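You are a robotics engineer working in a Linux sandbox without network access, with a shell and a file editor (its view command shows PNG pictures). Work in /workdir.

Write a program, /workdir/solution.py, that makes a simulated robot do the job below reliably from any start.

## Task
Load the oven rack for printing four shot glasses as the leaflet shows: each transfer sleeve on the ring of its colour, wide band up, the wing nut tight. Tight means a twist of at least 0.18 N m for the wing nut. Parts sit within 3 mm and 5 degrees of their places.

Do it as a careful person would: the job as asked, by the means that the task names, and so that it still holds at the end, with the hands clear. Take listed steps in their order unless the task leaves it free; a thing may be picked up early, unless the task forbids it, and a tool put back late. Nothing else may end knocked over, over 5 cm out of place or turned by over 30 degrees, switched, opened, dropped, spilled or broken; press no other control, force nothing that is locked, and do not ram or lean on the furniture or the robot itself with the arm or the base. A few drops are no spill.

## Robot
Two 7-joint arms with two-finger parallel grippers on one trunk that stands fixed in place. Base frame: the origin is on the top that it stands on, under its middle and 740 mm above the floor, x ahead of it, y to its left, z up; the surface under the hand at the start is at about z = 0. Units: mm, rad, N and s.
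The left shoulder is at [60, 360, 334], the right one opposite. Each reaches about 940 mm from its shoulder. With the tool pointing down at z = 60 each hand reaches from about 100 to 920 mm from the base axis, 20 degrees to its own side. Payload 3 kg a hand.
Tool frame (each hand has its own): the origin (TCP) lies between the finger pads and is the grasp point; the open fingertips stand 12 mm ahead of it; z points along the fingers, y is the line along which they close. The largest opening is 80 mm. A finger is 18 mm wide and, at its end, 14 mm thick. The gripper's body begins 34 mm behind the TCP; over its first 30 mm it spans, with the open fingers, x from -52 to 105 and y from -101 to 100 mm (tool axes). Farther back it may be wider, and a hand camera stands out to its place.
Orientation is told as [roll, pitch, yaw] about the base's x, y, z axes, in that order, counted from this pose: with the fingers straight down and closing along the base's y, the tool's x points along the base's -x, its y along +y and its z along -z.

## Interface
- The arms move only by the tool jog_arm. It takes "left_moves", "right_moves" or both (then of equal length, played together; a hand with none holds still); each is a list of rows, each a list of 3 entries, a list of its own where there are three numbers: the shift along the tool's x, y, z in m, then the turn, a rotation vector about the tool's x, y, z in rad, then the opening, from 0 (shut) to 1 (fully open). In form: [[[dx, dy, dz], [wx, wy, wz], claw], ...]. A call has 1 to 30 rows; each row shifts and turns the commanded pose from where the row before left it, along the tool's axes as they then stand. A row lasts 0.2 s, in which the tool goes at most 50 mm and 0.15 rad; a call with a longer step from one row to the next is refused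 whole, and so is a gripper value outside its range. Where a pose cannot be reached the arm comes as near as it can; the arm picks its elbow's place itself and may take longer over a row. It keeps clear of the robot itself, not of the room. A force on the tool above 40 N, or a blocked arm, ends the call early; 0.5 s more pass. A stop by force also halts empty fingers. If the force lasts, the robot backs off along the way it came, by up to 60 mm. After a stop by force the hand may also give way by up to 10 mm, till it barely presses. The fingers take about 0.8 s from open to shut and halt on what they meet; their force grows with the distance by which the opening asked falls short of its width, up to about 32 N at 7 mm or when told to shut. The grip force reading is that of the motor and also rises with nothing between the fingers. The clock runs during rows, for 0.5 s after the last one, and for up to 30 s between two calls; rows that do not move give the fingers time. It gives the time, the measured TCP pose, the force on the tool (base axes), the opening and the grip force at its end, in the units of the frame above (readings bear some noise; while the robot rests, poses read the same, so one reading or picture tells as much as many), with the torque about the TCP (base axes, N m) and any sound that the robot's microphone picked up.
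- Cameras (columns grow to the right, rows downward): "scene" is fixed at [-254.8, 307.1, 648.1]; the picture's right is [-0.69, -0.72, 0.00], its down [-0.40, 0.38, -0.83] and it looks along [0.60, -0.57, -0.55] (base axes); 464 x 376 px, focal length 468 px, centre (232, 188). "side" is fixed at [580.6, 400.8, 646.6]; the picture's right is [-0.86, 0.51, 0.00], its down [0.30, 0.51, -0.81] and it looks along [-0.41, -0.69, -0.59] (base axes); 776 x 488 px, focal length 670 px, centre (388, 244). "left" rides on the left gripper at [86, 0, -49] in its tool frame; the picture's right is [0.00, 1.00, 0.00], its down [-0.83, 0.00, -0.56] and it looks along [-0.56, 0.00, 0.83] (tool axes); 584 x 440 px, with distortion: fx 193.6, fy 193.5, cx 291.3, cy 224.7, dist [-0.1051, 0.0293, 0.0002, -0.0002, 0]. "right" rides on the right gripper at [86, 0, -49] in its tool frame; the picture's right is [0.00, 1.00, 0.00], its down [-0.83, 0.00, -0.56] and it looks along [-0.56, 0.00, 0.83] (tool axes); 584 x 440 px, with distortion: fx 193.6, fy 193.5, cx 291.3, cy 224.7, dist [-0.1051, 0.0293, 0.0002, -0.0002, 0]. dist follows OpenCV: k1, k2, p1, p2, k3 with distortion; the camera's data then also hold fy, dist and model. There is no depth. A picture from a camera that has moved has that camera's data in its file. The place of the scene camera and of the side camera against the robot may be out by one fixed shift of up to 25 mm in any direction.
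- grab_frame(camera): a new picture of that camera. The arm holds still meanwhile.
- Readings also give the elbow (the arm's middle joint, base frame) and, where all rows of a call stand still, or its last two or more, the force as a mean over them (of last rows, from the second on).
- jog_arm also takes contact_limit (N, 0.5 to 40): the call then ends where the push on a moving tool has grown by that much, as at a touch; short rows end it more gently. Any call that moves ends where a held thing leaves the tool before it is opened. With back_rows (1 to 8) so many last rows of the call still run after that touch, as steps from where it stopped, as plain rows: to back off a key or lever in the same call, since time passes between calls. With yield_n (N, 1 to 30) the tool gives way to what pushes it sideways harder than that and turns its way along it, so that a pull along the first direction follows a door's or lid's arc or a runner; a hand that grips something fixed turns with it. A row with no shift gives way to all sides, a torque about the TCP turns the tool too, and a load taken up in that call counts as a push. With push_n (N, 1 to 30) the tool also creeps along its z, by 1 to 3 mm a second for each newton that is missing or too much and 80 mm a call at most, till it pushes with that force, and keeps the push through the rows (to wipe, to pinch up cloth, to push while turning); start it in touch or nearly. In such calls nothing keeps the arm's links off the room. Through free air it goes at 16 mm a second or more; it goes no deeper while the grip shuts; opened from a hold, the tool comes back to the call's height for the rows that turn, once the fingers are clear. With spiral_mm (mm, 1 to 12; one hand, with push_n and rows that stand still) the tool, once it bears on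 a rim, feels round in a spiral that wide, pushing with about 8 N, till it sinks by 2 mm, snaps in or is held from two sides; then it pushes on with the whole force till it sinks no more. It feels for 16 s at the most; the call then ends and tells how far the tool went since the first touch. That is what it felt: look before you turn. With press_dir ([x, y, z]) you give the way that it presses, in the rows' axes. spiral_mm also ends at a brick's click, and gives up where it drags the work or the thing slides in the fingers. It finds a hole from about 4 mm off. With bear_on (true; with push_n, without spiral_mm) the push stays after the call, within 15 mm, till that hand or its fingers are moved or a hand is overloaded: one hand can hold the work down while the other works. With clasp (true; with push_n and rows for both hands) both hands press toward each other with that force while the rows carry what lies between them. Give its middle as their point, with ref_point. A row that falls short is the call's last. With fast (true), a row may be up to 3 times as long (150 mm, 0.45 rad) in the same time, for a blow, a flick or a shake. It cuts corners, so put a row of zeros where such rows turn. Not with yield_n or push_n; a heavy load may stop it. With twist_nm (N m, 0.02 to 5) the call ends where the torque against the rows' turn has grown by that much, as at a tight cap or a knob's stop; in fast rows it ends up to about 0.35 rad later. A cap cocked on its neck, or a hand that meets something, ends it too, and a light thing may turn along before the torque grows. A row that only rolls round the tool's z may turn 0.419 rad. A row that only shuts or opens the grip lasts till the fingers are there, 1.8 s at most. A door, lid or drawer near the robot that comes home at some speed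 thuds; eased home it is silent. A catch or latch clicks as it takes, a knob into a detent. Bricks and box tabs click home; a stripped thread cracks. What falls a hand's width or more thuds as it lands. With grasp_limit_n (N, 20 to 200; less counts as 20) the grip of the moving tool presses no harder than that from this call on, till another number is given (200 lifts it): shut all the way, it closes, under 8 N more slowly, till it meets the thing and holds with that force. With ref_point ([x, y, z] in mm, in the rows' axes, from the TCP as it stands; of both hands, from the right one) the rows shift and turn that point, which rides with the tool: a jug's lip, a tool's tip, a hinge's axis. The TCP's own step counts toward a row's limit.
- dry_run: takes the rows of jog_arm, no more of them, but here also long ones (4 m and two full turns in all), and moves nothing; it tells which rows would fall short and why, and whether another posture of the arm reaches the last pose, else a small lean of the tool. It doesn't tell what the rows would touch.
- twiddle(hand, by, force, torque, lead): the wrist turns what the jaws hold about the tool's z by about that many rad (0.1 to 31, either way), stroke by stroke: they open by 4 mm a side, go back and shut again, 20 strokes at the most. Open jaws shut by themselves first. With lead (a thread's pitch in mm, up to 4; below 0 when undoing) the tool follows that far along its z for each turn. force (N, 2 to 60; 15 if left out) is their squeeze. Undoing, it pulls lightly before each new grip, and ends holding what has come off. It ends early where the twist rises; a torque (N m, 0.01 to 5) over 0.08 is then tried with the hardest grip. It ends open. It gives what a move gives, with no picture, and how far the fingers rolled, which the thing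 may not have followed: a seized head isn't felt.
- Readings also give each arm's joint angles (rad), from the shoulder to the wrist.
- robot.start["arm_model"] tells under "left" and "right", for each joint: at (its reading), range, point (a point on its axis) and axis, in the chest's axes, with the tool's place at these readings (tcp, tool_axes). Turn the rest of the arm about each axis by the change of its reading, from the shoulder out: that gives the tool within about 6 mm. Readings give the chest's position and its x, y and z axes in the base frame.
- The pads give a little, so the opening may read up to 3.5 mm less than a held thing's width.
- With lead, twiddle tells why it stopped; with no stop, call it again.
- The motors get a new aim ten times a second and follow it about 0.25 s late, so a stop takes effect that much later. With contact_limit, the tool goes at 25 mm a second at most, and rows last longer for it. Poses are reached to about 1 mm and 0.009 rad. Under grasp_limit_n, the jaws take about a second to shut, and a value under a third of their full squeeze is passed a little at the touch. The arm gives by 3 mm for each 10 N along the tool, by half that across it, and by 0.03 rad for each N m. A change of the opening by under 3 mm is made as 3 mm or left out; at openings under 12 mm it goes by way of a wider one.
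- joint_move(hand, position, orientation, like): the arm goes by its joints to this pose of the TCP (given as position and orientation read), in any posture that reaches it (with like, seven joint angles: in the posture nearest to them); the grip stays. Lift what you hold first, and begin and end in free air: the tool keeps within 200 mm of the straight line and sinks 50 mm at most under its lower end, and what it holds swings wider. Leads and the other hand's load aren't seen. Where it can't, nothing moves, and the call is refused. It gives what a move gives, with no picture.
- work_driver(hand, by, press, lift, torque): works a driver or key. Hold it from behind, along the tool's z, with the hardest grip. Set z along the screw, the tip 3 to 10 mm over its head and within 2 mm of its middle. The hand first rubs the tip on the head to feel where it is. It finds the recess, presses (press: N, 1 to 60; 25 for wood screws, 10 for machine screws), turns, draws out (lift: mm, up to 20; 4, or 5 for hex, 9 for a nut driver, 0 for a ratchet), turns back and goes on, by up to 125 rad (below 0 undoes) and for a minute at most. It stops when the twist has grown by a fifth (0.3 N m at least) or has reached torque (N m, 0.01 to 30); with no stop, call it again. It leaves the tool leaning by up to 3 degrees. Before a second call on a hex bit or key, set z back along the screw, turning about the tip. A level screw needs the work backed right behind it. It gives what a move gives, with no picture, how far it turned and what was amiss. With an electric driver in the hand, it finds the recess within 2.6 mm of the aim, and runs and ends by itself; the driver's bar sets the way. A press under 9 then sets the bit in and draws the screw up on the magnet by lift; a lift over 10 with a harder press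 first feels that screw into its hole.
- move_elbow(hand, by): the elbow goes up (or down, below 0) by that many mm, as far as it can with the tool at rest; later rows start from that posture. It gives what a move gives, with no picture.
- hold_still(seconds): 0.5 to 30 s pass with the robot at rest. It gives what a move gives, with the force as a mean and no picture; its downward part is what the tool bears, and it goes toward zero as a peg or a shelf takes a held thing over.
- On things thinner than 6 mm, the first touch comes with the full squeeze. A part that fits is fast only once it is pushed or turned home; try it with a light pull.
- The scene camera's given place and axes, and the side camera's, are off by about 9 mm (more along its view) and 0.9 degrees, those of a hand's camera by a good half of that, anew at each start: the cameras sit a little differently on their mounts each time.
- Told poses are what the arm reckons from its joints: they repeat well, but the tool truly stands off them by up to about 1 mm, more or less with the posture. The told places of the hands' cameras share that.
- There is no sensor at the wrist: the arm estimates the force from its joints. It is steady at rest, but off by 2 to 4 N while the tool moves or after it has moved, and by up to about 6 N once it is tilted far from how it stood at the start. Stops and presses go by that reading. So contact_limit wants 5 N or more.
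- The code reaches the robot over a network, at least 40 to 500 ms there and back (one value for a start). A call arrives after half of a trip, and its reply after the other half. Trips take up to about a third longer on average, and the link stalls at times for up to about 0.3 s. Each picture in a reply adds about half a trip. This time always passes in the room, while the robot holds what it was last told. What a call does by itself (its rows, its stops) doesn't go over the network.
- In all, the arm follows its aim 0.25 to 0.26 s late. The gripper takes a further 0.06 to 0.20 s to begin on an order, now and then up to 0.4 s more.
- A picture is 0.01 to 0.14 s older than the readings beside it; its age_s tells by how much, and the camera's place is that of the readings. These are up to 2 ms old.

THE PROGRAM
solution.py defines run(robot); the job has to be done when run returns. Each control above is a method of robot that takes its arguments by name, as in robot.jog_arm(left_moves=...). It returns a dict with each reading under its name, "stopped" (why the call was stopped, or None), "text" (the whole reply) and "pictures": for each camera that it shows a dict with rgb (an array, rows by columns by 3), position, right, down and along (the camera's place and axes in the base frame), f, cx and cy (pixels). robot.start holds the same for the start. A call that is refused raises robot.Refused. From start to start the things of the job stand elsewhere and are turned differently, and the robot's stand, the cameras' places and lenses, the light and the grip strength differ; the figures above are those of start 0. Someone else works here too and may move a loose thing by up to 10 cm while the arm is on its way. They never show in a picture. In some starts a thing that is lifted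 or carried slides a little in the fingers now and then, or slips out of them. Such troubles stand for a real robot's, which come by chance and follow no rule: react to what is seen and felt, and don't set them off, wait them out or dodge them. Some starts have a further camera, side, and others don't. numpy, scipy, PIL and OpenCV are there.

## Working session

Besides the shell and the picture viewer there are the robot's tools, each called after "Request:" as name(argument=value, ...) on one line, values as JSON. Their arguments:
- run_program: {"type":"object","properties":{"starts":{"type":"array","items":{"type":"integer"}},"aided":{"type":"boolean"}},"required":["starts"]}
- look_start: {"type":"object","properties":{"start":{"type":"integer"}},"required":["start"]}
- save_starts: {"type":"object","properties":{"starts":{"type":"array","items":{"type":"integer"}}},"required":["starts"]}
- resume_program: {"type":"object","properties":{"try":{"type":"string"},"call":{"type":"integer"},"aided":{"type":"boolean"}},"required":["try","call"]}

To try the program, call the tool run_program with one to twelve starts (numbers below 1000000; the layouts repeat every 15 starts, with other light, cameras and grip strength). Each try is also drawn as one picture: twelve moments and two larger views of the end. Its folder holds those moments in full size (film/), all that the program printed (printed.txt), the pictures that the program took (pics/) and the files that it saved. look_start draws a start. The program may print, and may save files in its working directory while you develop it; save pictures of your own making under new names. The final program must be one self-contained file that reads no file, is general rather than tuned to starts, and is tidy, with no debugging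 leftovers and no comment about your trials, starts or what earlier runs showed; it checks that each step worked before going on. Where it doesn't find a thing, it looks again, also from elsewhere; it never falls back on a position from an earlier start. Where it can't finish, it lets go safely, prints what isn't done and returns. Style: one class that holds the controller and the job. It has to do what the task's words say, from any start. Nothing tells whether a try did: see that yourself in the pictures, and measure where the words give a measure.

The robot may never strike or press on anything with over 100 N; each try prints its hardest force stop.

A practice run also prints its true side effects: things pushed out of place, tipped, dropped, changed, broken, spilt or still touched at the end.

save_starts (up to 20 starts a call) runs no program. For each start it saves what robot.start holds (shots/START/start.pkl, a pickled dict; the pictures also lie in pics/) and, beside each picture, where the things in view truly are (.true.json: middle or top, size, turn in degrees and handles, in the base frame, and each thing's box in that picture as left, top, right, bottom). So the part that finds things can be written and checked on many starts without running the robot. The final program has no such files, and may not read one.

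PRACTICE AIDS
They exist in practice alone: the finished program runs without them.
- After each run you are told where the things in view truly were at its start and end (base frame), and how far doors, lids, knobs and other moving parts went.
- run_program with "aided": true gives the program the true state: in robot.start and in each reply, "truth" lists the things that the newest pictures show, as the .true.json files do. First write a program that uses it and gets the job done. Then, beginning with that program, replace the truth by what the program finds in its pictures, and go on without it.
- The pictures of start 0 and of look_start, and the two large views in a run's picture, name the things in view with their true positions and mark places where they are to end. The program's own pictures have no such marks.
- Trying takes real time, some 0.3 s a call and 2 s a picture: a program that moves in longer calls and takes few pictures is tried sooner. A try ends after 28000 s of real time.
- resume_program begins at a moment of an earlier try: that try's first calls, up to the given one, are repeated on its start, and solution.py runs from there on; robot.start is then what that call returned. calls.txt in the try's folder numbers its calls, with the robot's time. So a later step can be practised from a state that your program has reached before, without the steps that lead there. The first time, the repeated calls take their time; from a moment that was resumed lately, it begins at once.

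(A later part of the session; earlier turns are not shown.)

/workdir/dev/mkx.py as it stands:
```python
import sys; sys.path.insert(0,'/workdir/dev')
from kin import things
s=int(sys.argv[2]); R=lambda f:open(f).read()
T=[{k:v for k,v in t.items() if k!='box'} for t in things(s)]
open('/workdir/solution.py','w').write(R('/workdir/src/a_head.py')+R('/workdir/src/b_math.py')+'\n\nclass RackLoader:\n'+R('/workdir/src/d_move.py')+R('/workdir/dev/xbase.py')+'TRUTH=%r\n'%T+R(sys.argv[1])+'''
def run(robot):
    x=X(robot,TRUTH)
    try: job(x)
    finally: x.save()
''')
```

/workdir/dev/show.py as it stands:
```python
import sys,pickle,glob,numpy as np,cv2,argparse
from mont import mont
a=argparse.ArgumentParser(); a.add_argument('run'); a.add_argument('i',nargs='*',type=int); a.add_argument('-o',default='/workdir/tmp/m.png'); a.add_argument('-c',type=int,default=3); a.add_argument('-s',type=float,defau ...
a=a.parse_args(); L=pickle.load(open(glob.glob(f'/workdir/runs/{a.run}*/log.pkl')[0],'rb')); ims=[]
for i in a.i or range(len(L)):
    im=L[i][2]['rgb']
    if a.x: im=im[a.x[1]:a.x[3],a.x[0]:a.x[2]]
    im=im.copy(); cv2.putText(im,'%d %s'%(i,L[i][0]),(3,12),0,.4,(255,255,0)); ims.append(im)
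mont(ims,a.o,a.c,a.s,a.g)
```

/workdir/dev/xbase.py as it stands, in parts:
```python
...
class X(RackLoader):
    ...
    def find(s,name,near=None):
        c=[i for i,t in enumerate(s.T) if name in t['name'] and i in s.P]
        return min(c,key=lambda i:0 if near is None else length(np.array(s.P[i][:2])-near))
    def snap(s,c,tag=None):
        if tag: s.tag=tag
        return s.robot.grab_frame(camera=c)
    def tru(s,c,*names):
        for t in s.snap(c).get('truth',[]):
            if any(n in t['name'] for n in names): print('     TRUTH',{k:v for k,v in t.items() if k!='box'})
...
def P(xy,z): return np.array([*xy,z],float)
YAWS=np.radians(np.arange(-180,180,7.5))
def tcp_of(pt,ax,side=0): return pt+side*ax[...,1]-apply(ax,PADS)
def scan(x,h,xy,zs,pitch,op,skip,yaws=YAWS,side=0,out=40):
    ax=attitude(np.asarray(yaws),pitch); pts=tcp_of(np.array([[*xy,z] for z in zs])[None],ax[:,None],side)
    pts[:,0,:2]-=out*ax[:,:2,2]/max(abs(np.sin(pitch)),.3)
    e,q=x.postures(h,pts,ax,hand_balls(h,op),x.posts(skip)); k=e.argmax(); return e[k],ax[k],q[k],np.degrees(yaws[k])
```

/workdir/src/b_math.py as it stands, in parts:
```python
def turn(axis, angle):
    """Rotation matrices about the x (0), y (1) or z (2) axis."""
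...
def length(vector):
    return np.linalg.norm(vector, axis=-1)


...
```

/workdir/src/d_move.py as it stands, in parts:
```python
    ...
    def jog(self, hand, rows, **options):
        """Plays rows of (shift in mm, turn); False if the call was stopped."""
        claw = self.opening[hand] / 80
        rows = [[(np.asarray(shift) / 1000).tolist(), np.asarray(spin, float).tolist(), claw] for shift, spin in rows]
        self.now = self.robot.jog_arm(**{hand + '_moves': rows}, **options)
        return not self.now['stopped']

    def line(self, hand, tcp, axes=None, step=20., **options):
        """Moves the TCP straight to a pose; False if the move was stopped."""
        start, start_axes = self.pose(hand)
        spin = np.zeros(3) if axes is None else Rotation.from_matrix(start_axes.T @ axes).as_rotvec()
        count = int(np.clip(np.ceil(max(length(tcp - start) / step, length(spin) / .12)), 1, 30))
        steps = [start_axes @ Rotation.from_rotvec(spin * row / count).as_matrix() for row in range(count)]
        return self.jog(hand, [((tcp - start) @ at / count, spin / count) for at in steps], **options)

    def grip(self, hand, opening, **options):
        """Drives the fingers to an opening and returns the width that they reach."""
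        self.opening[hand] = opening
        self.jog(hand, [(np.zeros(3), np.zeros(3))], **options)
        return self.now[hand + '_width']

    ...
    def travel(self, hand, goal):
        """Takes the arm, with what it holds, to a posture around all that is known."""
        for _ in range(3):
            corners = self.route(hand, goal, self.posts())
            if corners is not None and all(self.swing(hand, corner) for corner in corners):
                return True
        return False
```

```bash
cd /workdir/dev; head -c 6500 ../runs/010_start0/printed.txt; python show.py 010 0 1 2 3 5 6 7 8 10 -c 3 -s 0.9 -g 1.5; tail -3 ../runs/010_start0/calls.txt
```

```text
0 -1.0 -1.0
1 -1.0 -1.0
2 -1.0 -1.0
3 -1.0 -1.0
4 -1.0 -1.0
5 -1.0 -1.0
6 -1.0 -1.0
7 -3.0040372504719866 -1.0
1.316330755340304 227.99999999999997
  #1 jog_a r t165 [261.7, -363.4, 177.0] [0.007, 0.785, -0.902] F [1.0, 2.9, -1.1] T [-0.43, 0.26, 0.18] w 34.4 0.0 q [-1.63, -1.21, 1.38, 2.79, 0.98, 2.03, -0.4]    
  #2 joint r t170 [427.5, -139.8, 179.7] [0.003, 0.489, -2.299] F [-0.4, -0.9, 0.4] T [0.12, 0.22, 0.11] w 34.4 0.0 q [-0.35, 0.09, 0.62, 2.48, -2.26, -0.27, -1.41] dq 0.01   
  #3 pic right cross [0]
  #4 jog_a r t172 [454.3, -109.2, 53.7] [-0.002, 0.489, -2.306] F [0.3, -0.7, 0.1] T [0.03, 0.21, 0.25] w 34.4 0.1 q [-0.46, 0.64, 0.76, 2.36, -2.32, 0.14, -1.57]    
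  #5 pic right cross [1]
  #6 jog_a r t174 [454.2, -109.9, 21.0] [-0.003, 0.489, -2.306] F [0.1, -0.8, 0.3] T [0.02, 0.33, 0.2] w 34.4 0.2 q [-0.47, 0.76, 0.75, 2.33, -2.41, 0.21, -1.55]  {'contact_limit': 6}  
  #7 pic right cross [2]
  #8 jog_a r t175 [454.1, -109.9, 21.0] [-0.003, 0.489, -2.306] F [-0.5, -0.9, 0.3] T [0.01, 0.29, 0.21] w 25.0 32.4 q [-0.47, 0.76, 0.75, 2.33, -2.41, 0.21, -1.55]    
  #9 jog_a r t176 [454.3, -110.1, 54.2] [-0.004, 0.487, -2.305] F [-0.2, 0.2, -1.2] T [-0.22, 0.17, 0.2] w 24.8 31.4 q [-0.46, 0.64, 0.75, 2.36, -2.33, 0.14, -1.56]    
  #10 jog_a r t178 [427.4, -139.6, 180.3] [0.005, 0.489, -2.304] F [-0.1, -1.1, -1.3] T [-0.01, 0.22, 0.18] w 25.0 31.5 q [-0.3, 0.09, 0.56, 2.48, -2.23, -0.27, -1.43]    
  #11 pic right cross [3]
0.5097612115785379 375.0
   REFUSED joint_move [299.90440658757865, -288.03969728798415, 189.41473796429472] it found no way there; nothing moved
   REFUSED joint_move [513.540005217093, -270.6022558984684, 255.94509083828692] it found no way there; nothing moved
  #12 joint r t180 [519.3, -171.8, 234.9] [-0.106, 0.69, 2.957] F [-1.1, -1.9, -0.6] T [0.03, 0.33, 0.22] w 25.0 32.2 q [-0.29, -0.11, 0.58, 2.56, -1.53, 0.15, -1.21] dq 0.12   
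  #13 joint r t182 [513.4, -270.6, 256.5] [-0.307, 0.655, 1.873] F [-0.7, -0.5, -0.5] T [0.13, 0.35, 0.17] w 25.0 32.3 q [-0.54, -0.33, 0.85, 2.64, -0.82, 0.53, -0.97] dq 0.01   
  #14 joint r t184 [299.9, -288.0, 189.8] [0.002, 0.487, 0.265] F [0.6, 1.8, -1.9] T [-0.1, -0.1, -0.01] w 24.8 31.8 q [-0.71, -0.69, 1.07, 2.79, 0.52, 1.32, -0.46] dq 0.05   
  #15 pic right cross [4]
  #16 jog_a r t186 [261.5, -298.2, 144.3] [0.0, 0.487, 0.257] F [-0.3, 1.4, -2.1] T [-0.13, 0.02, 0.16] w 24.8 32.4 q [-0.65, -0.67, 1.13, 2.94, 0.62, 1.19, -0.47]    
  #17 jog_a r t187 [261.2, -298.2, 144.4] [0.0, 0.487, 0.265] F [0.1, 1.4, -1.7] T [-0.16, 0.06, 0.2] w 24.8 32.3 q [-0.65, -0.67, 1.13, 2.94, 0.62, 1.19, -0.48]    
  #18 pic right cross [5]
  #19 jog_a r t191 [260.5, -298.4, 105.8] [0.0, 0.489, 0.265] F [-0.2, 1.2, -0.4] T [-0.31, 0.16, 0.16] w 24.5 31.6 q [-0.79, -0.51, 1.29, 2.95, 0.63, 1.0, -0.45]  {'contact_limit': 6} STOP stopped in row 14 (right hand): the force on the tool changed by as much as was asked 
  #20 pic right cross [6]
  #21 jog_a r t192 [260.5, -298.3, 105.7] [-0.005, 0.495, 0.264] F [0.0, 1.3, -1.2] T [-0.31, 0.21, 0.2] w 34.6 0.0 q [-0.8, -0.51, 1.3, 2.95, 0.62, 1.0, -0.44]    
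  #22 jog_a r t193 [261.1, -299.3, 147.0] [0.0, 0.485, 0.257] F [0.0, 0.5, -1.1] T [-0.08, 0.13, 0.15] w 34.6 0.1 q [-0.64, -0.67, 1.1, 2.94, 0.61, 1.2, -0.47]    
  #23 pic right cross [7]
     TRUTH {'name': 'oven rack', 'centre': [259.0, -299.0, 59.0], 'size': [170.0, 170.0, 118.0], 'yaw': -90.0, 'tilt': 0, 'foot_top_z': [0.0, 118.0]}
     TRUTH {'name': 'hold-down cross', 'centre': [259.0, -299.0, 93.0], 'size': [109.0, 109.0, 16.0], 'yaw': 50.0, 'tilt': 0, 'foot_top_z': [85.0, 101.0]}
  #24 jog_a r t194 [300.4, -288.0, 189.6] [0.0, 0.487, 0.257] F [0.3, 2.8, 0.3] T [-0.35, -0.13, 0.24] w 34.6 0.1 q [-0.7, -0.67, 1.06, 2.79, 0.51, 1.32, -0.44]    
  #25 pic right cross [8]
[(np.float64(-1.0), np.float64(-18.0)), (np.float64(0.7657497757173605), np.float64(-18.0)), (np.float64(1.1560514625627603), np.float64(-18.0)), (np.float64(-0.45343755529469926), np.float64(-18.0))]
  #26 jog_a r t195 [300.3, -287.9, 189.6] [0.0, 0.489, 0.258] F [0.0, 2.7, 0.2] T [-0.36, -0.14, 0.25] w 34.6 0.0 q [-0.7, -0.67, 1.06, 2.79, 0.51, 1.32, -0.44]    
  #27 joint r t198 [410.4, -255.3, 173.7] [0.0, 0.696, -0.312] F [0.4, 1.7, 0.2] T [-0.19, 0.01, 0.19] w 34.6 0.3 q [-1.59, -0.73, 1.68, 2.33, 0.79, 1.66, -0.18] dq 0.04   
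  #28 jog_a r t200 [371.4, -243.0, 53.9] [0.0, 0.701, -0.318] F [-1.2, 2.1, -0.6] T [-0.22, -0.02, 0.27] w 34.6 0.0 q [-1.71, -0.84, 2.0, 2.42, 1.02, 1.46, -0.27]    
  #29 pic right nut [9]
  #30 jog_a r t202 [372.3, -243.0, 15.4] [0.0, 0.701, -0.318] F [-0.3, 1.5, 0.0] T [-0.33, 0.07, 0.15] w 34.6 0.2 q [-1.79, -0.92, 2.1, 2.38, 1.1, 1.43, -0.31]  {'contact_limit': 6}  
  #31 jog_a r t203 [372.3, -242.9, 15.3] [0.0, 0.7, -0.309] F [0.4, 1.8, -0.1] T [-0.33, 0.11, 0.2] w 17.1 31.5 q [-1.79, -0.92, 2.1, 2.38, 1.1, 1.42, -0.31]    
  #32 pic right nut [10]
  #33 jog_a r t204 [372.1, -242.8, 34.8] [0.0, 0.7, -0.317] F [1.6, 2.0, -2.3] T [-0.17, 0.21, 0.11] w 17.1 31.7 q [-1.75, -0.88, 2.05, 2.4, 1.06, 1.44, -0.29]    
  #34 jog_a r t205 [423.0, -331.9, 33.6] [-0.004, 0.691, -0.318] F [1.1, 2.1, -1.0] T [-0.26, 0.24, 0.16] w 17.1 31.3 q [-2.0, -0.98, 2.05, 2.26, 0.97, 1.48, -0.42]    
  #35 jog_a r t207 [423.3, -330.3, 15.6] [0.0, 0.7, -0.316] F [0.7, 2.1, 0.7] T [-0.23, 0.22, 0.09] w 17.1 31.8 q [-2.04, -1.01, 2.09, 2.24, 1.0, 1.47, -0.43]  {'contact_limit': 6}  
  #36 jog_a r t209 [423.4, -330.4, 15.6] [0.0, 0.7, -0.316] F [0.8, 1.8, -0.2] T [-0.23, 0.2, 0.1] w 34.0 0.1 q [-2.04, -1.01, 2.09, 2.24, 1.0, 1.47, -0.43]    
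  #37 jog_a r t210 [422.5, -330.9, 63.2] [0.0, 0.698, -0.316] F [1.0, 1.3, -1.0] T [-0.22, 0.1, -0.02] w 34.0 0.1 q [-1.96, -0.93, 1.98, 2.28, 0.92, 1.52, -0.4]    
  #38 pic right nut [11]
     TRUTH {'name': 'wing nut', 'centre': [421.0, -330.0, 11.0], 'size': [42.0, 18.0, 22.0], 'yaw': -18.0, 'tilt': 0, 'foot_top_z': [0.0, 22.0]}
  #39 jog_a r t212 [423.3, -331.0, 174.0] [0.0, 0.698, -0.316] F [0.8, 1.2, -0.6] T [-0.18, 0.05, 0.11] w 34.0 0.0 q [-1.78, -0.79, 1.69, 2.3, 0.73, 1.67, -0.33]    
186 210.0 s jog_arm
187 210.0 s grab_frame
188 211.8 s jog_arm
```

View /workdir/tmp/m.png

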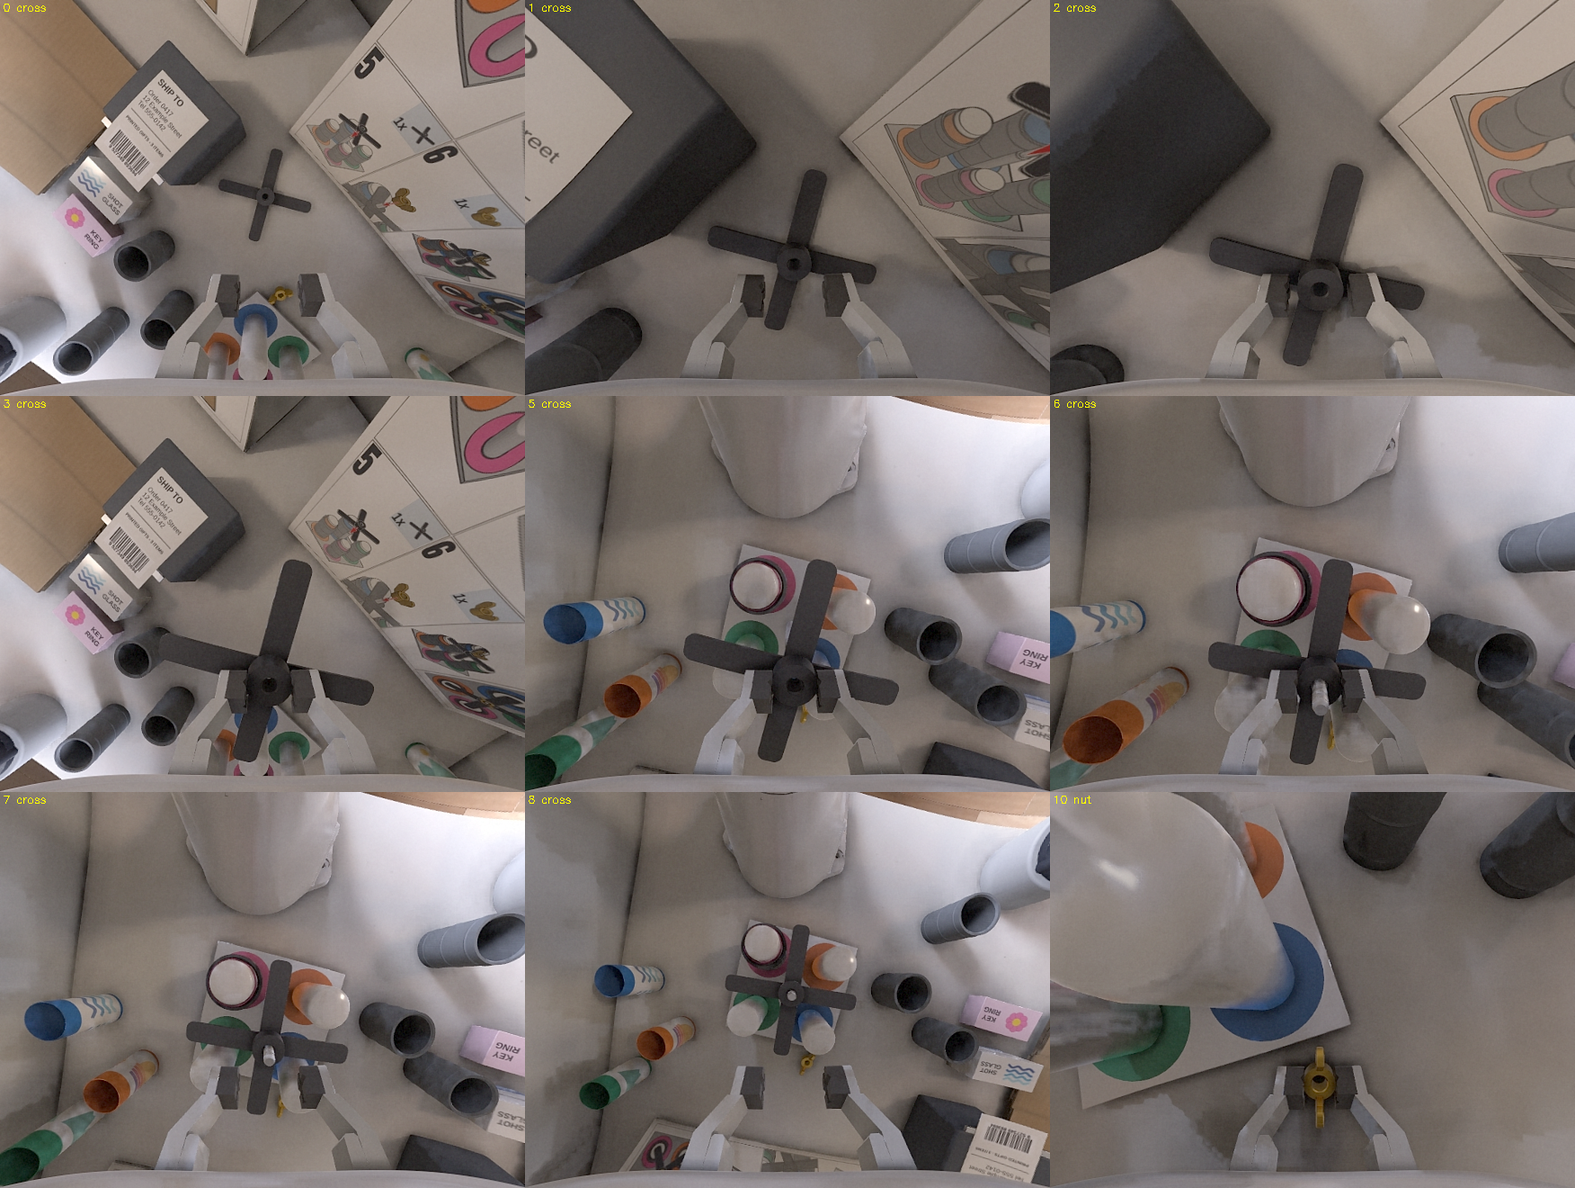

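```bash
cd /workdir; cat > dev/x6.py <<'E'
def job(x):
    h='right'; x.c=np.array([259.,-299]); x.a=0
    for n in x.stack: x.stack[n]=[26,88]
    for i in list(x.P):
        if any(n in x.T[i]['name'] for n in('glass','flower','cross','nut')): del x.P[i]
    del x.P[x.find('wrap',[299,-148])]
    posts=x.posts; x.posts=lambda skip=None: posts(skip)[length(posts(skip)[:,:2]-x.c)>5] if skip=='rod' else posts(skip)
    p=np.radians(28); x.tag='cross'; T=lambda xy,z: tcp_of(P(xy,z),ax)
    e,ax,q,yw=scan(x,h,x.c,[185,142,104],p,34,'rod',yaws=np.radians([-20])); print(e); assert e>0
    assert x.travel(h,q); x.line(h,T(x.c,142),ax); x.line(h,T(x.c,102),ax,5,contact_limit=6); x.grip(h,0); x.line(h,T(x.c,111),ax,5)
    ax=turn(2,np.radians(40))@ax; x.line(h,T(x.c,111),ax,5); x.line(h,T(x.c,100),ax,3,contact_limit=6); x.grip(h,34); x.line(h,T(x.c,150),ax); x.tru(h,'cross','rack'); x.line(h,T(x.c,180)+[40,0,0],ax)
    xy=np.array([421.,-330]); ny=np.radians(-18); x.tag='nut'
    e,ax,q,yw=scan(x,h,xy,[150,50,10],0,34,None,yaws=[ny,ny+np.pi],out=0); print(e,yw); assert e>0
    assert x.travel(h,q); x.snap(h); x.line(h,T(xy,50),ax); x.snap(h); x.line(h,T(xy,10),ax,6,contact_limit=6); x.grip(h,0); x.snap(h); x.line(h,T(xy,150),ax)
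    o=[scan(x,h,x.c,[150,132,112],0,50,'rod',yaws=[y],out=0) for y in YAWS]
    o=[a for a in o if a[2][6]<-2]; e,ax,q,yw=max(o,key=lambda a:a[0]); print(e,q); assert e>0
    assert x.travel(h,q); x.snap(h); x.line(h,T(x.c,134),ax,5); x.line(h,T(x.c,134),ax,5); x.snap(h)
    x.line(h,T(x.c,110),ax,2,contact_limit=6); x.tru(h,'nut','cross','rack')
E
python dev/mkx.py dev/x6.py 0
```

```text
(no output)
```

Request:
resume_program(try="010_start0", call=188, aided=true)

```text
start 0: the program ran to its end; ended at 255 s after 34 calls; force stops 0; side effects: oven nut is still touched; picture: runs/011_start0/film.png
truly, at the start (base frame, mm): oven rack middle [234.0, -286.0, 59.0], turned -90.0 degrees; white shot glass middle [179.0, -428.0, 40.0], turned -70.0 degrees; sunrise transfer sleeve middle [370.0, -455.0, 37.0], turned -89.0 degrees; silicone wrap middle [223.0, -147.0, 32.0], turned -76.0 degrees; white shot glass middle [292.0, -414.0, 40.0], turned -76.0 degrees; flower transfer sleeve middle [160.0, -494.0, 37.0], turned -84.0 degrees; silicone wrap middle [106.0, -93.0, 32.0], turned -85.0 degrees; white shot glass middle [446.0, -367.0, 40.0], turned -96.0 degrees; mountain transfer sleeve middle [464.0, -524.0, 37.0], turned -86.0 degrees; silicone wrap middle [299.0, -148.0, 32.0], turned -80.0 degrees; white shot glass middle [371.0, -392.0, 40.0], turned -81.0 degrees; wave transfer sleeve middle [302.0, -522.0, 37.0], turned -15.0 degrees; silicone wrap middle [275.0, -54.0, 32.0], turned -96.0 degrees; hold-down cross middle [456.0, -108.0, 8.0], turned -102.0 degrees; wing nut middle [369.0, -242.0, 11.0], turned -18.0 degrees; shipping label middle [412.0, 35.0, 75.0], turned -90.0 degrees
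truly, at the end (base frame, mm): oven rack middle [259.0, -299.0, 59.0], turned -90.0 degrees; white shot glass middle [302.0, -342.0, 48.0], turned -62.0 degrees; sunrise transfer sleeve middle [370.0, -455.0, 37.0], turned -89.0 degrees; silicone wrap middle [223.0, -147.0, 32.0], turned -76.0 degrees; white shot glass middle [302.0, -255.0, 48.0], turned -61.0 degrees; flower transfer sleeve middle [216.0, -342.0, 45.0], turned -137.0 degrees; silicone wrap middle [106.0, -93.0, 32.0], turned -85.0 degrees; white shot glass middle [216.0, -256.0, 48.0], turned -134.0 degrees; mountain transfer sleeve middle [464.0, -524.0, 37.0], turned -86.0 degrees; silicone wrap middle [216.0, -342.0, 40.0], turned -130.0 degrees; white shot glass middle [215.0, -342.0, 48.0], turned 174.0 degrees; wave transfer sleeve middle [302.0, -522.0, 37.0], turned -15.0 degrees; silicone wrap middle [275.0, -54.0, 32.0], turned -96.0 degrees; hold-down cross middle [259.0, -299.0, 96.0], turned 91.0 degrees; wing nut middle [259.0, -298.0, 122.0], turned -135.0 degrees; key ring box middle [220.0, 47.0, 13.0], turned -92.0 degrees
 pic right nut [3]
  #21 jog_a r t242 [420.2, -329.6, 155.5] [-0.002, 0.005, 2.831] F [1.5, 0.0, -0.2] T [0.13, 0.25, 0.23] w 17.1 32.5 q [2.26, 0.38, -2.05, 2.82, 0.62, 0.59, -3.18]    
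0.20481431233680902 [ 1.25  -0.225 -0.822  2.793  2.811 -0.527 -3.198]
  #22 joint r t244 [566.4, -319.6, 237.5] [-0.403, 0.3, 2.452] F [-1.0, -2.0, 0.2] T [-0.08, 0.22, 0.19] w 17.1 32.1 q [2.01, 0.24, -1.83, 2.55, 1.08, 0.29, -3.28] dq 0.01   
   REFUSED joint_move [338.02196814887577, -399.2183102752954, 140.8697411205135] it found no way there; nothing moved
  #23 joint r t247 [484.2, -382.9, 161.9] [-0.462, 0.056, 1.682] F [0.1, 0.0, 1.1] T [0.07, 0.24, 0.09] w 17.1 31.9 q [1.65, 0.04, -1.45, 2.68, 1.66, -0.05, -3.16] dq 0.02   
   REFUSED joint_move [338.02196814887577, -399.2183102752954, 140.8697411205135] it found no way there; nothing moved
  #24 joint r t248 [415.6, -399.4, 142.8] [-0.363, -0.021, 1.304] F [0.6, -1.3, -1.3] T [0.25, 0.25, 0.3] w 17.1 31.6 q [1.49, -0.11, -1.28, 2.76, 1.84, -0.26, -3.0] dq 0.09   
  #25 joint r t249 [337.8, -399.5, 141.1] [-0.224, -0.016, 0.948] F [-0.6, -1.4, -0.7] T [0.23, 0.13, 0.27] w 17.1 31.3 q [1.35, -0.23, -1.13, 2.81, 2.17, -0.44, -2.98] dq 0.05   
  #26 joint r t250 [259.1, -298.8, 155.0] [0.0, 0.0, 0.787] F [0.7, -0.1, 0.5] T [0.1, 0.06, 0.22] w 17.1 32.1 q [1.29, -0.24, -0.86, 2.8, 2.79, -0.53, -3.16] dq 0.04   
  #27 pic right nut [4]
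  #28 jog_a r t252 [259.0, -299.3, 138.8] [0.0, 0.0, 0.787] F [0.7, 0.3, -0.5] T [0.03, 0.11, 0.23] w 17.1 32.2 q [1.47, -0.2, -1.03, 2.8, 2.75, -0.48, -3.13]    
  #29 jog_a r t253 [258.9, -299.4, 138.9] [0.0, 0.0, 0.787] F [0.6, 0.4, -0.6] T [0.02, 0.11, 0.23] w 17.1 32.1 q [1.47, -0.2, -1.03, 2.8, 2.75, -0.48, -3.13]    
  #30 pic right nut [5]
  #31 jog_a r t255 [258.5, -299.1, 126.7] [0.0, 0.0, 0.78] F [1.3, -0.8, 0.4] T [0.08, 0.08, -0.02] w 17.1 32.3 q [1.71, -0.23, -1.23, 2.82, 2.62, -0.45, -2.96]  {'contact_limit': 6} STOP stopped in row 8 (right hand): the force on the tool changed by as much as was asked 
  #32 pic right nut [6]
     TRUTH {'name': 'oven rack', 'centre': [259.0, -299.0, 59.0], 'size': [170.0, 170.0, 118.0], 'yaw': -90.0, 'tilt': 0, 'foot_top_z': [0.0, 118.0]}
     TRUTH {'name': 'hold-down cross', 'centre': [259.0, -299.0, 96.0], 'size': [109.0, 109.0, 16.0], 'yaw': 91.0, 'tilt': 0, 'foot_top_z': [88.0, 104.0]}
     TRUTH {'name': 'wing nut', 'centre': [259.0, -298.0, 122.0], 'size': [42.0, 18.0, 22.0], 'yaw': -135.0, 'tilt': 0, 'foot_top_z': [111.0, 133.0]}
```

```bash
cd /workdir; tail -4 runs/011_start0/calls.txt; cat > dev/x7.py <<'E'
def job(x):
    h='right'; x.opening[h]=0; x.tag='tw'
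    for k in range(3):
        x.now=x.robot.twiddle(hand=h,by=6.28,force=15,torque=.25,lead=1.25); print(x.now['text'][:600]); x.tru(h,'nut','cross','rack')
E
python dev/mkx.py dev/x7.py 0
```

```text
217 252.8 s jog_arm
218 252.8 s grab_frame
219 255.0 s jog_arm
220 255.1 s grab_frame
```

Request:
resume_program(try="011_start0", call=219, aided=true)

```text
start 0: the program ran to its end; ended at 328 s after 6 calls; force stops 0; side effects: none; picture: runs/012_start0/film.png
truly, at the start (base frame, mm): oven rack middle [234.0, -286.0, 59.0], turned -90.0 degrees; white shot glass middle [179.0, -428.0, 40.0], turned -70.0 degrees; sunrise transfer sleeve middle [370.0, -455.0, 37.0], turned -89.0 degrees; silicone wrap middle [223.0, -147.0, 32.0], turned -76.0 degrees; white shot glass middle [292.0, -414.0, 40.0], turned -76.0 degrees; flower transfer sleeve middle [160.0, -494.0, 37.0], turned -84.0 degrees; silicone wrap middle [106.0, -93.0, 32.0], turned -85.0 degrees; white shot glass middle [446.0, -367.0, 40.0], turned -96.0 degrees; mountain transfer sleeve middle [464.0, -524.0, 37.0], turned -86.0 degrees; silicone wrap middle [299.0, -148.0, 32.0], turned -80.0 degrees; white shot glass middle [371.0, -392.0, 40.0], turned -81.0 degrees; wave transfer sleeve middle [302.0, -522.0, 37.0], turned -15.0 degrees; silicone wrap middle [275.0, -54.0, 32.0], turned -96.0 degrees; hold-down cross middle [456.0, -108.0, 8.0], turned -102.0 degrees; wing nut middle [369.0, -242.0, 11.0], turned -18.0 degrees; shipping label middle [412.0, 35.0, 75.0], turned -90.0 degrees
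truly, at the end (base frame, mm): oven rack middle [259.0, -299.0, 59.0], turned -90.0 degrees; white shot glass middle [302.0, -343.0, 48.0], turned -62.0 degrees; sunrise transfer sleeve middle [370.0, -455.0, 37.0], turned -89.0 degrees; silicone wrap middle [223.0, -147.0, 32.0], turned -76.0 degrees; white shot glass middle [302.0, -255.0, 48.0], turned -61.0 degrees; flower transfer sleeve middle [216.0, -342.0, 45.0], turned -137.0 degrees; silicone wrap middle [106.0, -93.0, 32.0], turned -85.0 degrees; white shot glass middle [216.0, -256.0, 48.0], turned -134.0 degrees; silicone wrap middle [216.0, -342.0, 40.0], turned -130.0 degrees; white shot glass middle [215.0, -342.0, 48.0], turned 174.0 degrees; wave transfer sleeve middle [302.0, -522.0, 37.0], turned -15.0 degrees; silicone wrap middle [275.0, -54.0, 32.0], turned -96.0 degrees; hold-down cross middle [259.0, -299.0, 96.0], turned 91.0 degrees; wing nut middle [259.0, -299.0, 121.0], turned 162.0 degrees; key ring box middle [220.0, 47.0, 13.0], turned -92.0 degrees; shot glass box middle [298.0, 50.0, 23.0], turned -88.0 degrees
'lead': 1.25} STOP the grip shut on nothing {'fingers rolled': 1.047, 'strokes': 1}
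t: 301.0
left_position: [301.3, 360.2, 563.1]
left_orientation: [-0.004, 0.459, -0.003]
left_force: [0.4, 2.9, 0.5]
left_mean force: [0.39, 3.15, 0.47]
left_wrist_torque: [-0.23, -0.01, 0.25]
left_width: 79.9
left_finger_force: 0.0
left_joint angles: [0.002, -0.6, -0.003, 2.0, 0.002, 2.199, -0.002]
left_elbow: [-50.0, 359.8, 641.1]
right_position: [259.1, -298.6, 121.4]
right_orientation: [0.003, -0.002, -3.042]
right_force: [-0.8, -0.5, 1.0]
right_mean force: [-0.75, -0.38, 0.96]
right_wrist_torque: [0.01, 0.08, 0.26]
right_width: 16.4
right_finger_force: 19.2
right_joint angles: [1.824, -0.2
  #4 pic right tw [1]
     TRUTH {'name': 'oven rack', 'centre': [259.0, -299.0, 59.0], 'size': [170.0, 170.0, 118.0], 'yaw': -90.0, 'tilt': 0, 'foot_top_z': [0.0, 118.0]}
     TRUTH {'name': 'hold-down cross', 'centre': [259.0, -299.0, 96.0], 'size': [109.0, 109.0, 16.0], 'yaw': 91.0, 'tilt': 0, 'foot_top_z': [88.0, 104.0]}
     TRUTH {'name': 'wing nut', 'centre': [259.0, -299.0, 121.0], 'size': [42.0, 18.0, 22.0], 'yaw': -151.0, 'tilt': 0, 'foot_top_z': [110.0, 132.0]}
  #5 twidd r t328 [259.4, -298.5, 120.7] [0.004, -0.003, -3.047] F [0.6, 0.7, -0.3] T [-0.09, 0.09, 0.14] w 26.5 0.0 q [1.69, -0.1, -1.29, 2.79, 2.88, -0.4, 0.55]  {'by': 6.28, 'force': 15, 'torque': 0.25, 'lead': 1.25}  {'fingers rolled': 6.283, 'strokes': 3}
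t: 328.3
left_position: [301.3, 360.2, 563.1]
left_orientation: [-0.004, 0.459, -0.003]
left_force: [0.0, 2.7, 0.6]
left_mean force: [-0.12, 2.52, 0.8]
left_wrist_torque: [-0.25, -0.03, 0.23]
left_width: 79.9
left_finger_force: 0.0
left_joint angles: [0.002, -0.6, -0.003, 2.0, 0.002, 2.199, -0.002]
left_elbow: [-50.0, 359.8, 641.1]
right_position: [259.4, -298.5, 120.7]
right_orientation: [0.004, -0.003, -3.047]
right_force: [0.6, 0.7, -0.3]
right_mean force: [0.85, 0.28, -0.33]
right_wrist_torque: [-0.09, 0.09, 0.14]
right_width: 26.5
right_finger_force: 0.0
right_joint angles: [1.691, -0.105
  #6 pic right tw [2]
     TRUTH {'name': 'oven rack', 'centre': [259.0, -299.0, 59.0], 'size': [170.0, 170.0, 118.0], 'yaw': -90.0, 'tilt': 0, 'foot_top_z': [0.0, 118.0]}
     TRUTH {'name': 'hold-down cross', 'centre': [259.0, -299.0, 96.0], 'size': [109.0, 109.0, 16.0], 'yaw': 91.0, 'tilt': 0, 'foot_top_z': [88.0, 104.0]}
     TRUTH {'name': 'wing nut', 'centre': [259.0, -299.0, 121.0], 'size': [42.0, 18.0, 22.0], 'yaw': 162.0, 'tilt': 0, 'foot_top_z': [110.0, 132.0]}
```

```bash
cd /workdir; cat > dev/x8.py <<'E'
def job(x):
    h='right'; x.opening[h]=0; x.tag='tw'; Z=np.zeros(3)
    for k in range(16):
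        ok=x.jog(h,[([0,0,.1],[0,0,np.pi/8])]*8,twist_nm=.3)
        if not ok: print(x.now['stopped'])
        if k%2==1 or not ok:
            for t in x.snap(h)['truth']:
                if any(n in t['name'] for n in('nut','cross','rack')): print('      ',t['name'],t['centre'],t['yaw'])
        if not ok: break
        x.grip(h,56); x.jog(h,[(Z,[0,0,-np.pi/8])]*8); x.grip(h,0)
E
python dev/mkx.py dev/x8.py 0
```

```text
(no output)
```

Request:
resume_program(try="011_start0", call=219, aided=true)

```text
start 0: the program ran to its end; ended at 349 s after 56 calls; force stops 0; side effects: oven nut is still touched; picture: runs/013_start0/film.png
truly, at the start (base frame, mm): oven rack middle [234.0, -286.0, 59.0], turned -90.0 degrees; white shot glass middle [179.0, -428.0, 40.0], turned -70.0 degrees; sunrise transfer sleeve middle [370.0, -455.0, 37.0], turned -89.0 degrees; silicone wrap middle [223.0, -147.0, 32.0], turned -76.0 degrees; white shot glass middle [292.0, -414.0, 40.0], turned -76.0 degrees; flower transfer sleeve middle [160.0, -494.0, 37.0], turned -84.0 degrees; silicone wrap middle [106.0, -93.0, 32.0], turned -85.0 degrees; white shot glass middle [446.0, -367.0, 40.0], turned -96.0 degrees; mountain transfer sleeve middle [464.0, -524.0, 37.0], turned -86.0 degrees; silicone wrap middle [299.0, -148.0, 32.0], turned -80.0 degrees; white shot glass middle [371.0, -392.0, 40.0], turned -81.0 degrees; wave transfer sleeve middle [302.0, -522.0, 37.0], turned -15.0 degrees; silicone wrap middle [275.0, -54.0, 32.0], turned -96.0 degrees; hold-down cross middle [456.0, -108.0, 8.0], turned -102.0 degrees; wing nut middle [369.0, -242.0, 11.0], turned -18.0 degrees; shipping label middle [412.0, 35.0, 75.0], turned -90.0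 degrees
truly, at the end (base frame, mm): oven rack middle [261.0, -301.0, 59.0], turned -91.0 degrees; white shot glass middle [304.0, -346.0, 48.0], turned -63.0 degrees; sunrise transfer sleeve middle [370.0, -455.0, 37.0], turned -89.0 degrees; silicone wrap middle [223.0, -147.0, 32.0], turned -76.0 degrees; white shot glass middle [304.0, -258.0, 48.0], turned -61.0 degrees; flower transfer sleeve middle [217.0, -344.0, 45.0], turned -138.0 degrees; silicone wrap middle [106.0, -93.0, 32.0], turned -85.0 degrees; white shot glass middle [218.0, -258.0, 48.0], turned -134.0 degrees; mountain transfer sleeve middle [464.0, -524.0, 37.0], turned -86.0 degrees; silicone wrap middle [217.0, -344.0, 40.0], turned -130.0 degrees; white shot glass middle [216.0, -344.0, 48.0], turned 174.0 degrees; wave transfer sleeve middle [302.0, -522.0, 37.0], turned -15.0 degrees; silicone wrap middle [275.0, -54.0, 32.0], turned -96.0 degrees; hold-down cross middle [261.0, -301.0, 96.0], turned 90.0 degrees; wing nut middle [261.0, -301.0, 115.0], turned -158.0 degrees; key ring box middle [220.0, 47.0, 13.0], turned -92.0 degrees
0.01, 0.0, 0.14] w 56.2 0.1 q [1.7, -0.12, -1.33, 2.79, 2.88, -0.39, 2.06]    
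  #44 jog_a r t330 [260.0, -302.4, 119.2] [-0.002, 0.009, -1.424] F [-0.4, 0.0, -0.5] T [0.05, 0.18, 0.15] w 56.2 0.2 q [1.86, -0.37, -1.33, 2.87, 2.34, -0.49, -0.44]    
  #45 jog_a r t332 [261.0, -302.3, 119.1] [-0.002, 0.009, -1.433] F [1.8, 0.5, -0.1] T [0.05, 0.19, 0.21] w 16.0 32.0 q [1.86, -0.37, -1.33, 2.87, 2.34, -0.49, -0.44]    
  #46 jog_a r t334 [260.8, -300.6, 118.5] [0.0, -0.012, 1.707] F [0.4, 8.1, 2.1] T [-0.01, -0.12, -0.03] w 16.0 32.3 q [1.73, -0.12, -1.35, 2.79, 2.87, -0.39, 2.07]  {'twist_nm': 0.3}  
  #47 jog_a r t336 [260.8, -300.6, 118.5] [0.0, -0.011, 1.707] F [0.0, 0.0, 0.2] T [-0.1, 0.02, -0.03] w 56.2 0.1 q [1.73, -0.12, -1.35, 2.79, 2.87, -0.39, 2.07]    
  #48 jog_a r t338 [260.6, -302.4, 118.0] [-0.002, 0.011, -1.427] F [1.8, 0.5, 0.3] T [0.0, 0.2, 0.13] w 56.2 0.0 q [1.87, -0.37, -1.34, 2.87, 2.33, -0.49, -0.42]    
  #49 jog_a r t340 [260.9, -302.4, 117.9] [-0.002, 0.011, -1.433] F [3.2, -1.1, -0.4] T [0.07, 0.08, 0.13] w 16.0 32.2 q [1.87, -0.37, -1.34, 2.87, 2.33, -0.49, -0.42]    
  #50 jog_a r t342 [260.7, -300.7, 117.5] [0.0, -0.01, 1.703] F [1.4, 7.3, -0.4] T [0.08, -0.01, 0.06] w 16.0 31.8 q [1.75, -0.11, -1.38, 2.79, 2.88, -0.38, 2.05]  {'twist_nm': 0.3}  
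  #51 pic right tw [5]
       oven rack [261.0, -301.0, 59.0] -91.0
       hold-down cross [261.0, -301.0, 96.0] 90.0
       wing nut [261.0, -301.0, 115.0] -59.0
  #52 jog_a r t344 [260.7, -300.6, 117.4] [0.0, -0.01, 1.702] F [-0.4, -0.4, -0.6] T [0.03, 0.05, 0.04] w 56.2 0.1 q [1.75, -0.11, -1.38, 2.79, 2.88, -0.39, 2.06]    
  #53 jog_a r t346 [261.0, -303.0, 117.2] [-0.002, 0.007, -1.428] F [-0.4, 0.2, 0.5] T [0.02, 0.03, 0.04] w 56.2 0.0 q [1.87, -0.37, -1.34, 2.88, 2.33, -0.49, -0.42]    
  #54 jog_a r t347 [261.2, -302.6, 117.2] [-0.002, 0.007, -1.435] F [1.1, 0.6, 1.3] T [0.04, -0.01, 0.04] w 16.0 32.0 q [1.88, -0.37, -1.35, 2.87, 2.33, -0.49, -0.41]    
  #55 jog_a r t349 [260.0, -301.4, 117.0] [-0.009, -0.004, 3.126] F [0.3, 0.7, 2.6] T [-0.03, 0.09, 0.16] w 16.0 31.7 q [1.82, -0.22, -1.37, 2.82, 2.62, -0.41, 0.96]  {'twist_nm': 0.3} STOP stopped in row 5 (right hand): the torque grew by the amount asked 
stopped in row 5 (right hand): the torque grew by the amount asked; the commanded pose is now the measured one
  #56 pic right tw [6]
       oven rack [261.0, -301.0, 59.0] -91.0
       hold-down cross [261.0, -301.0, 96.0] 90.0
       wing nut [261.0, -301.0, 115.0] -158.0
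```

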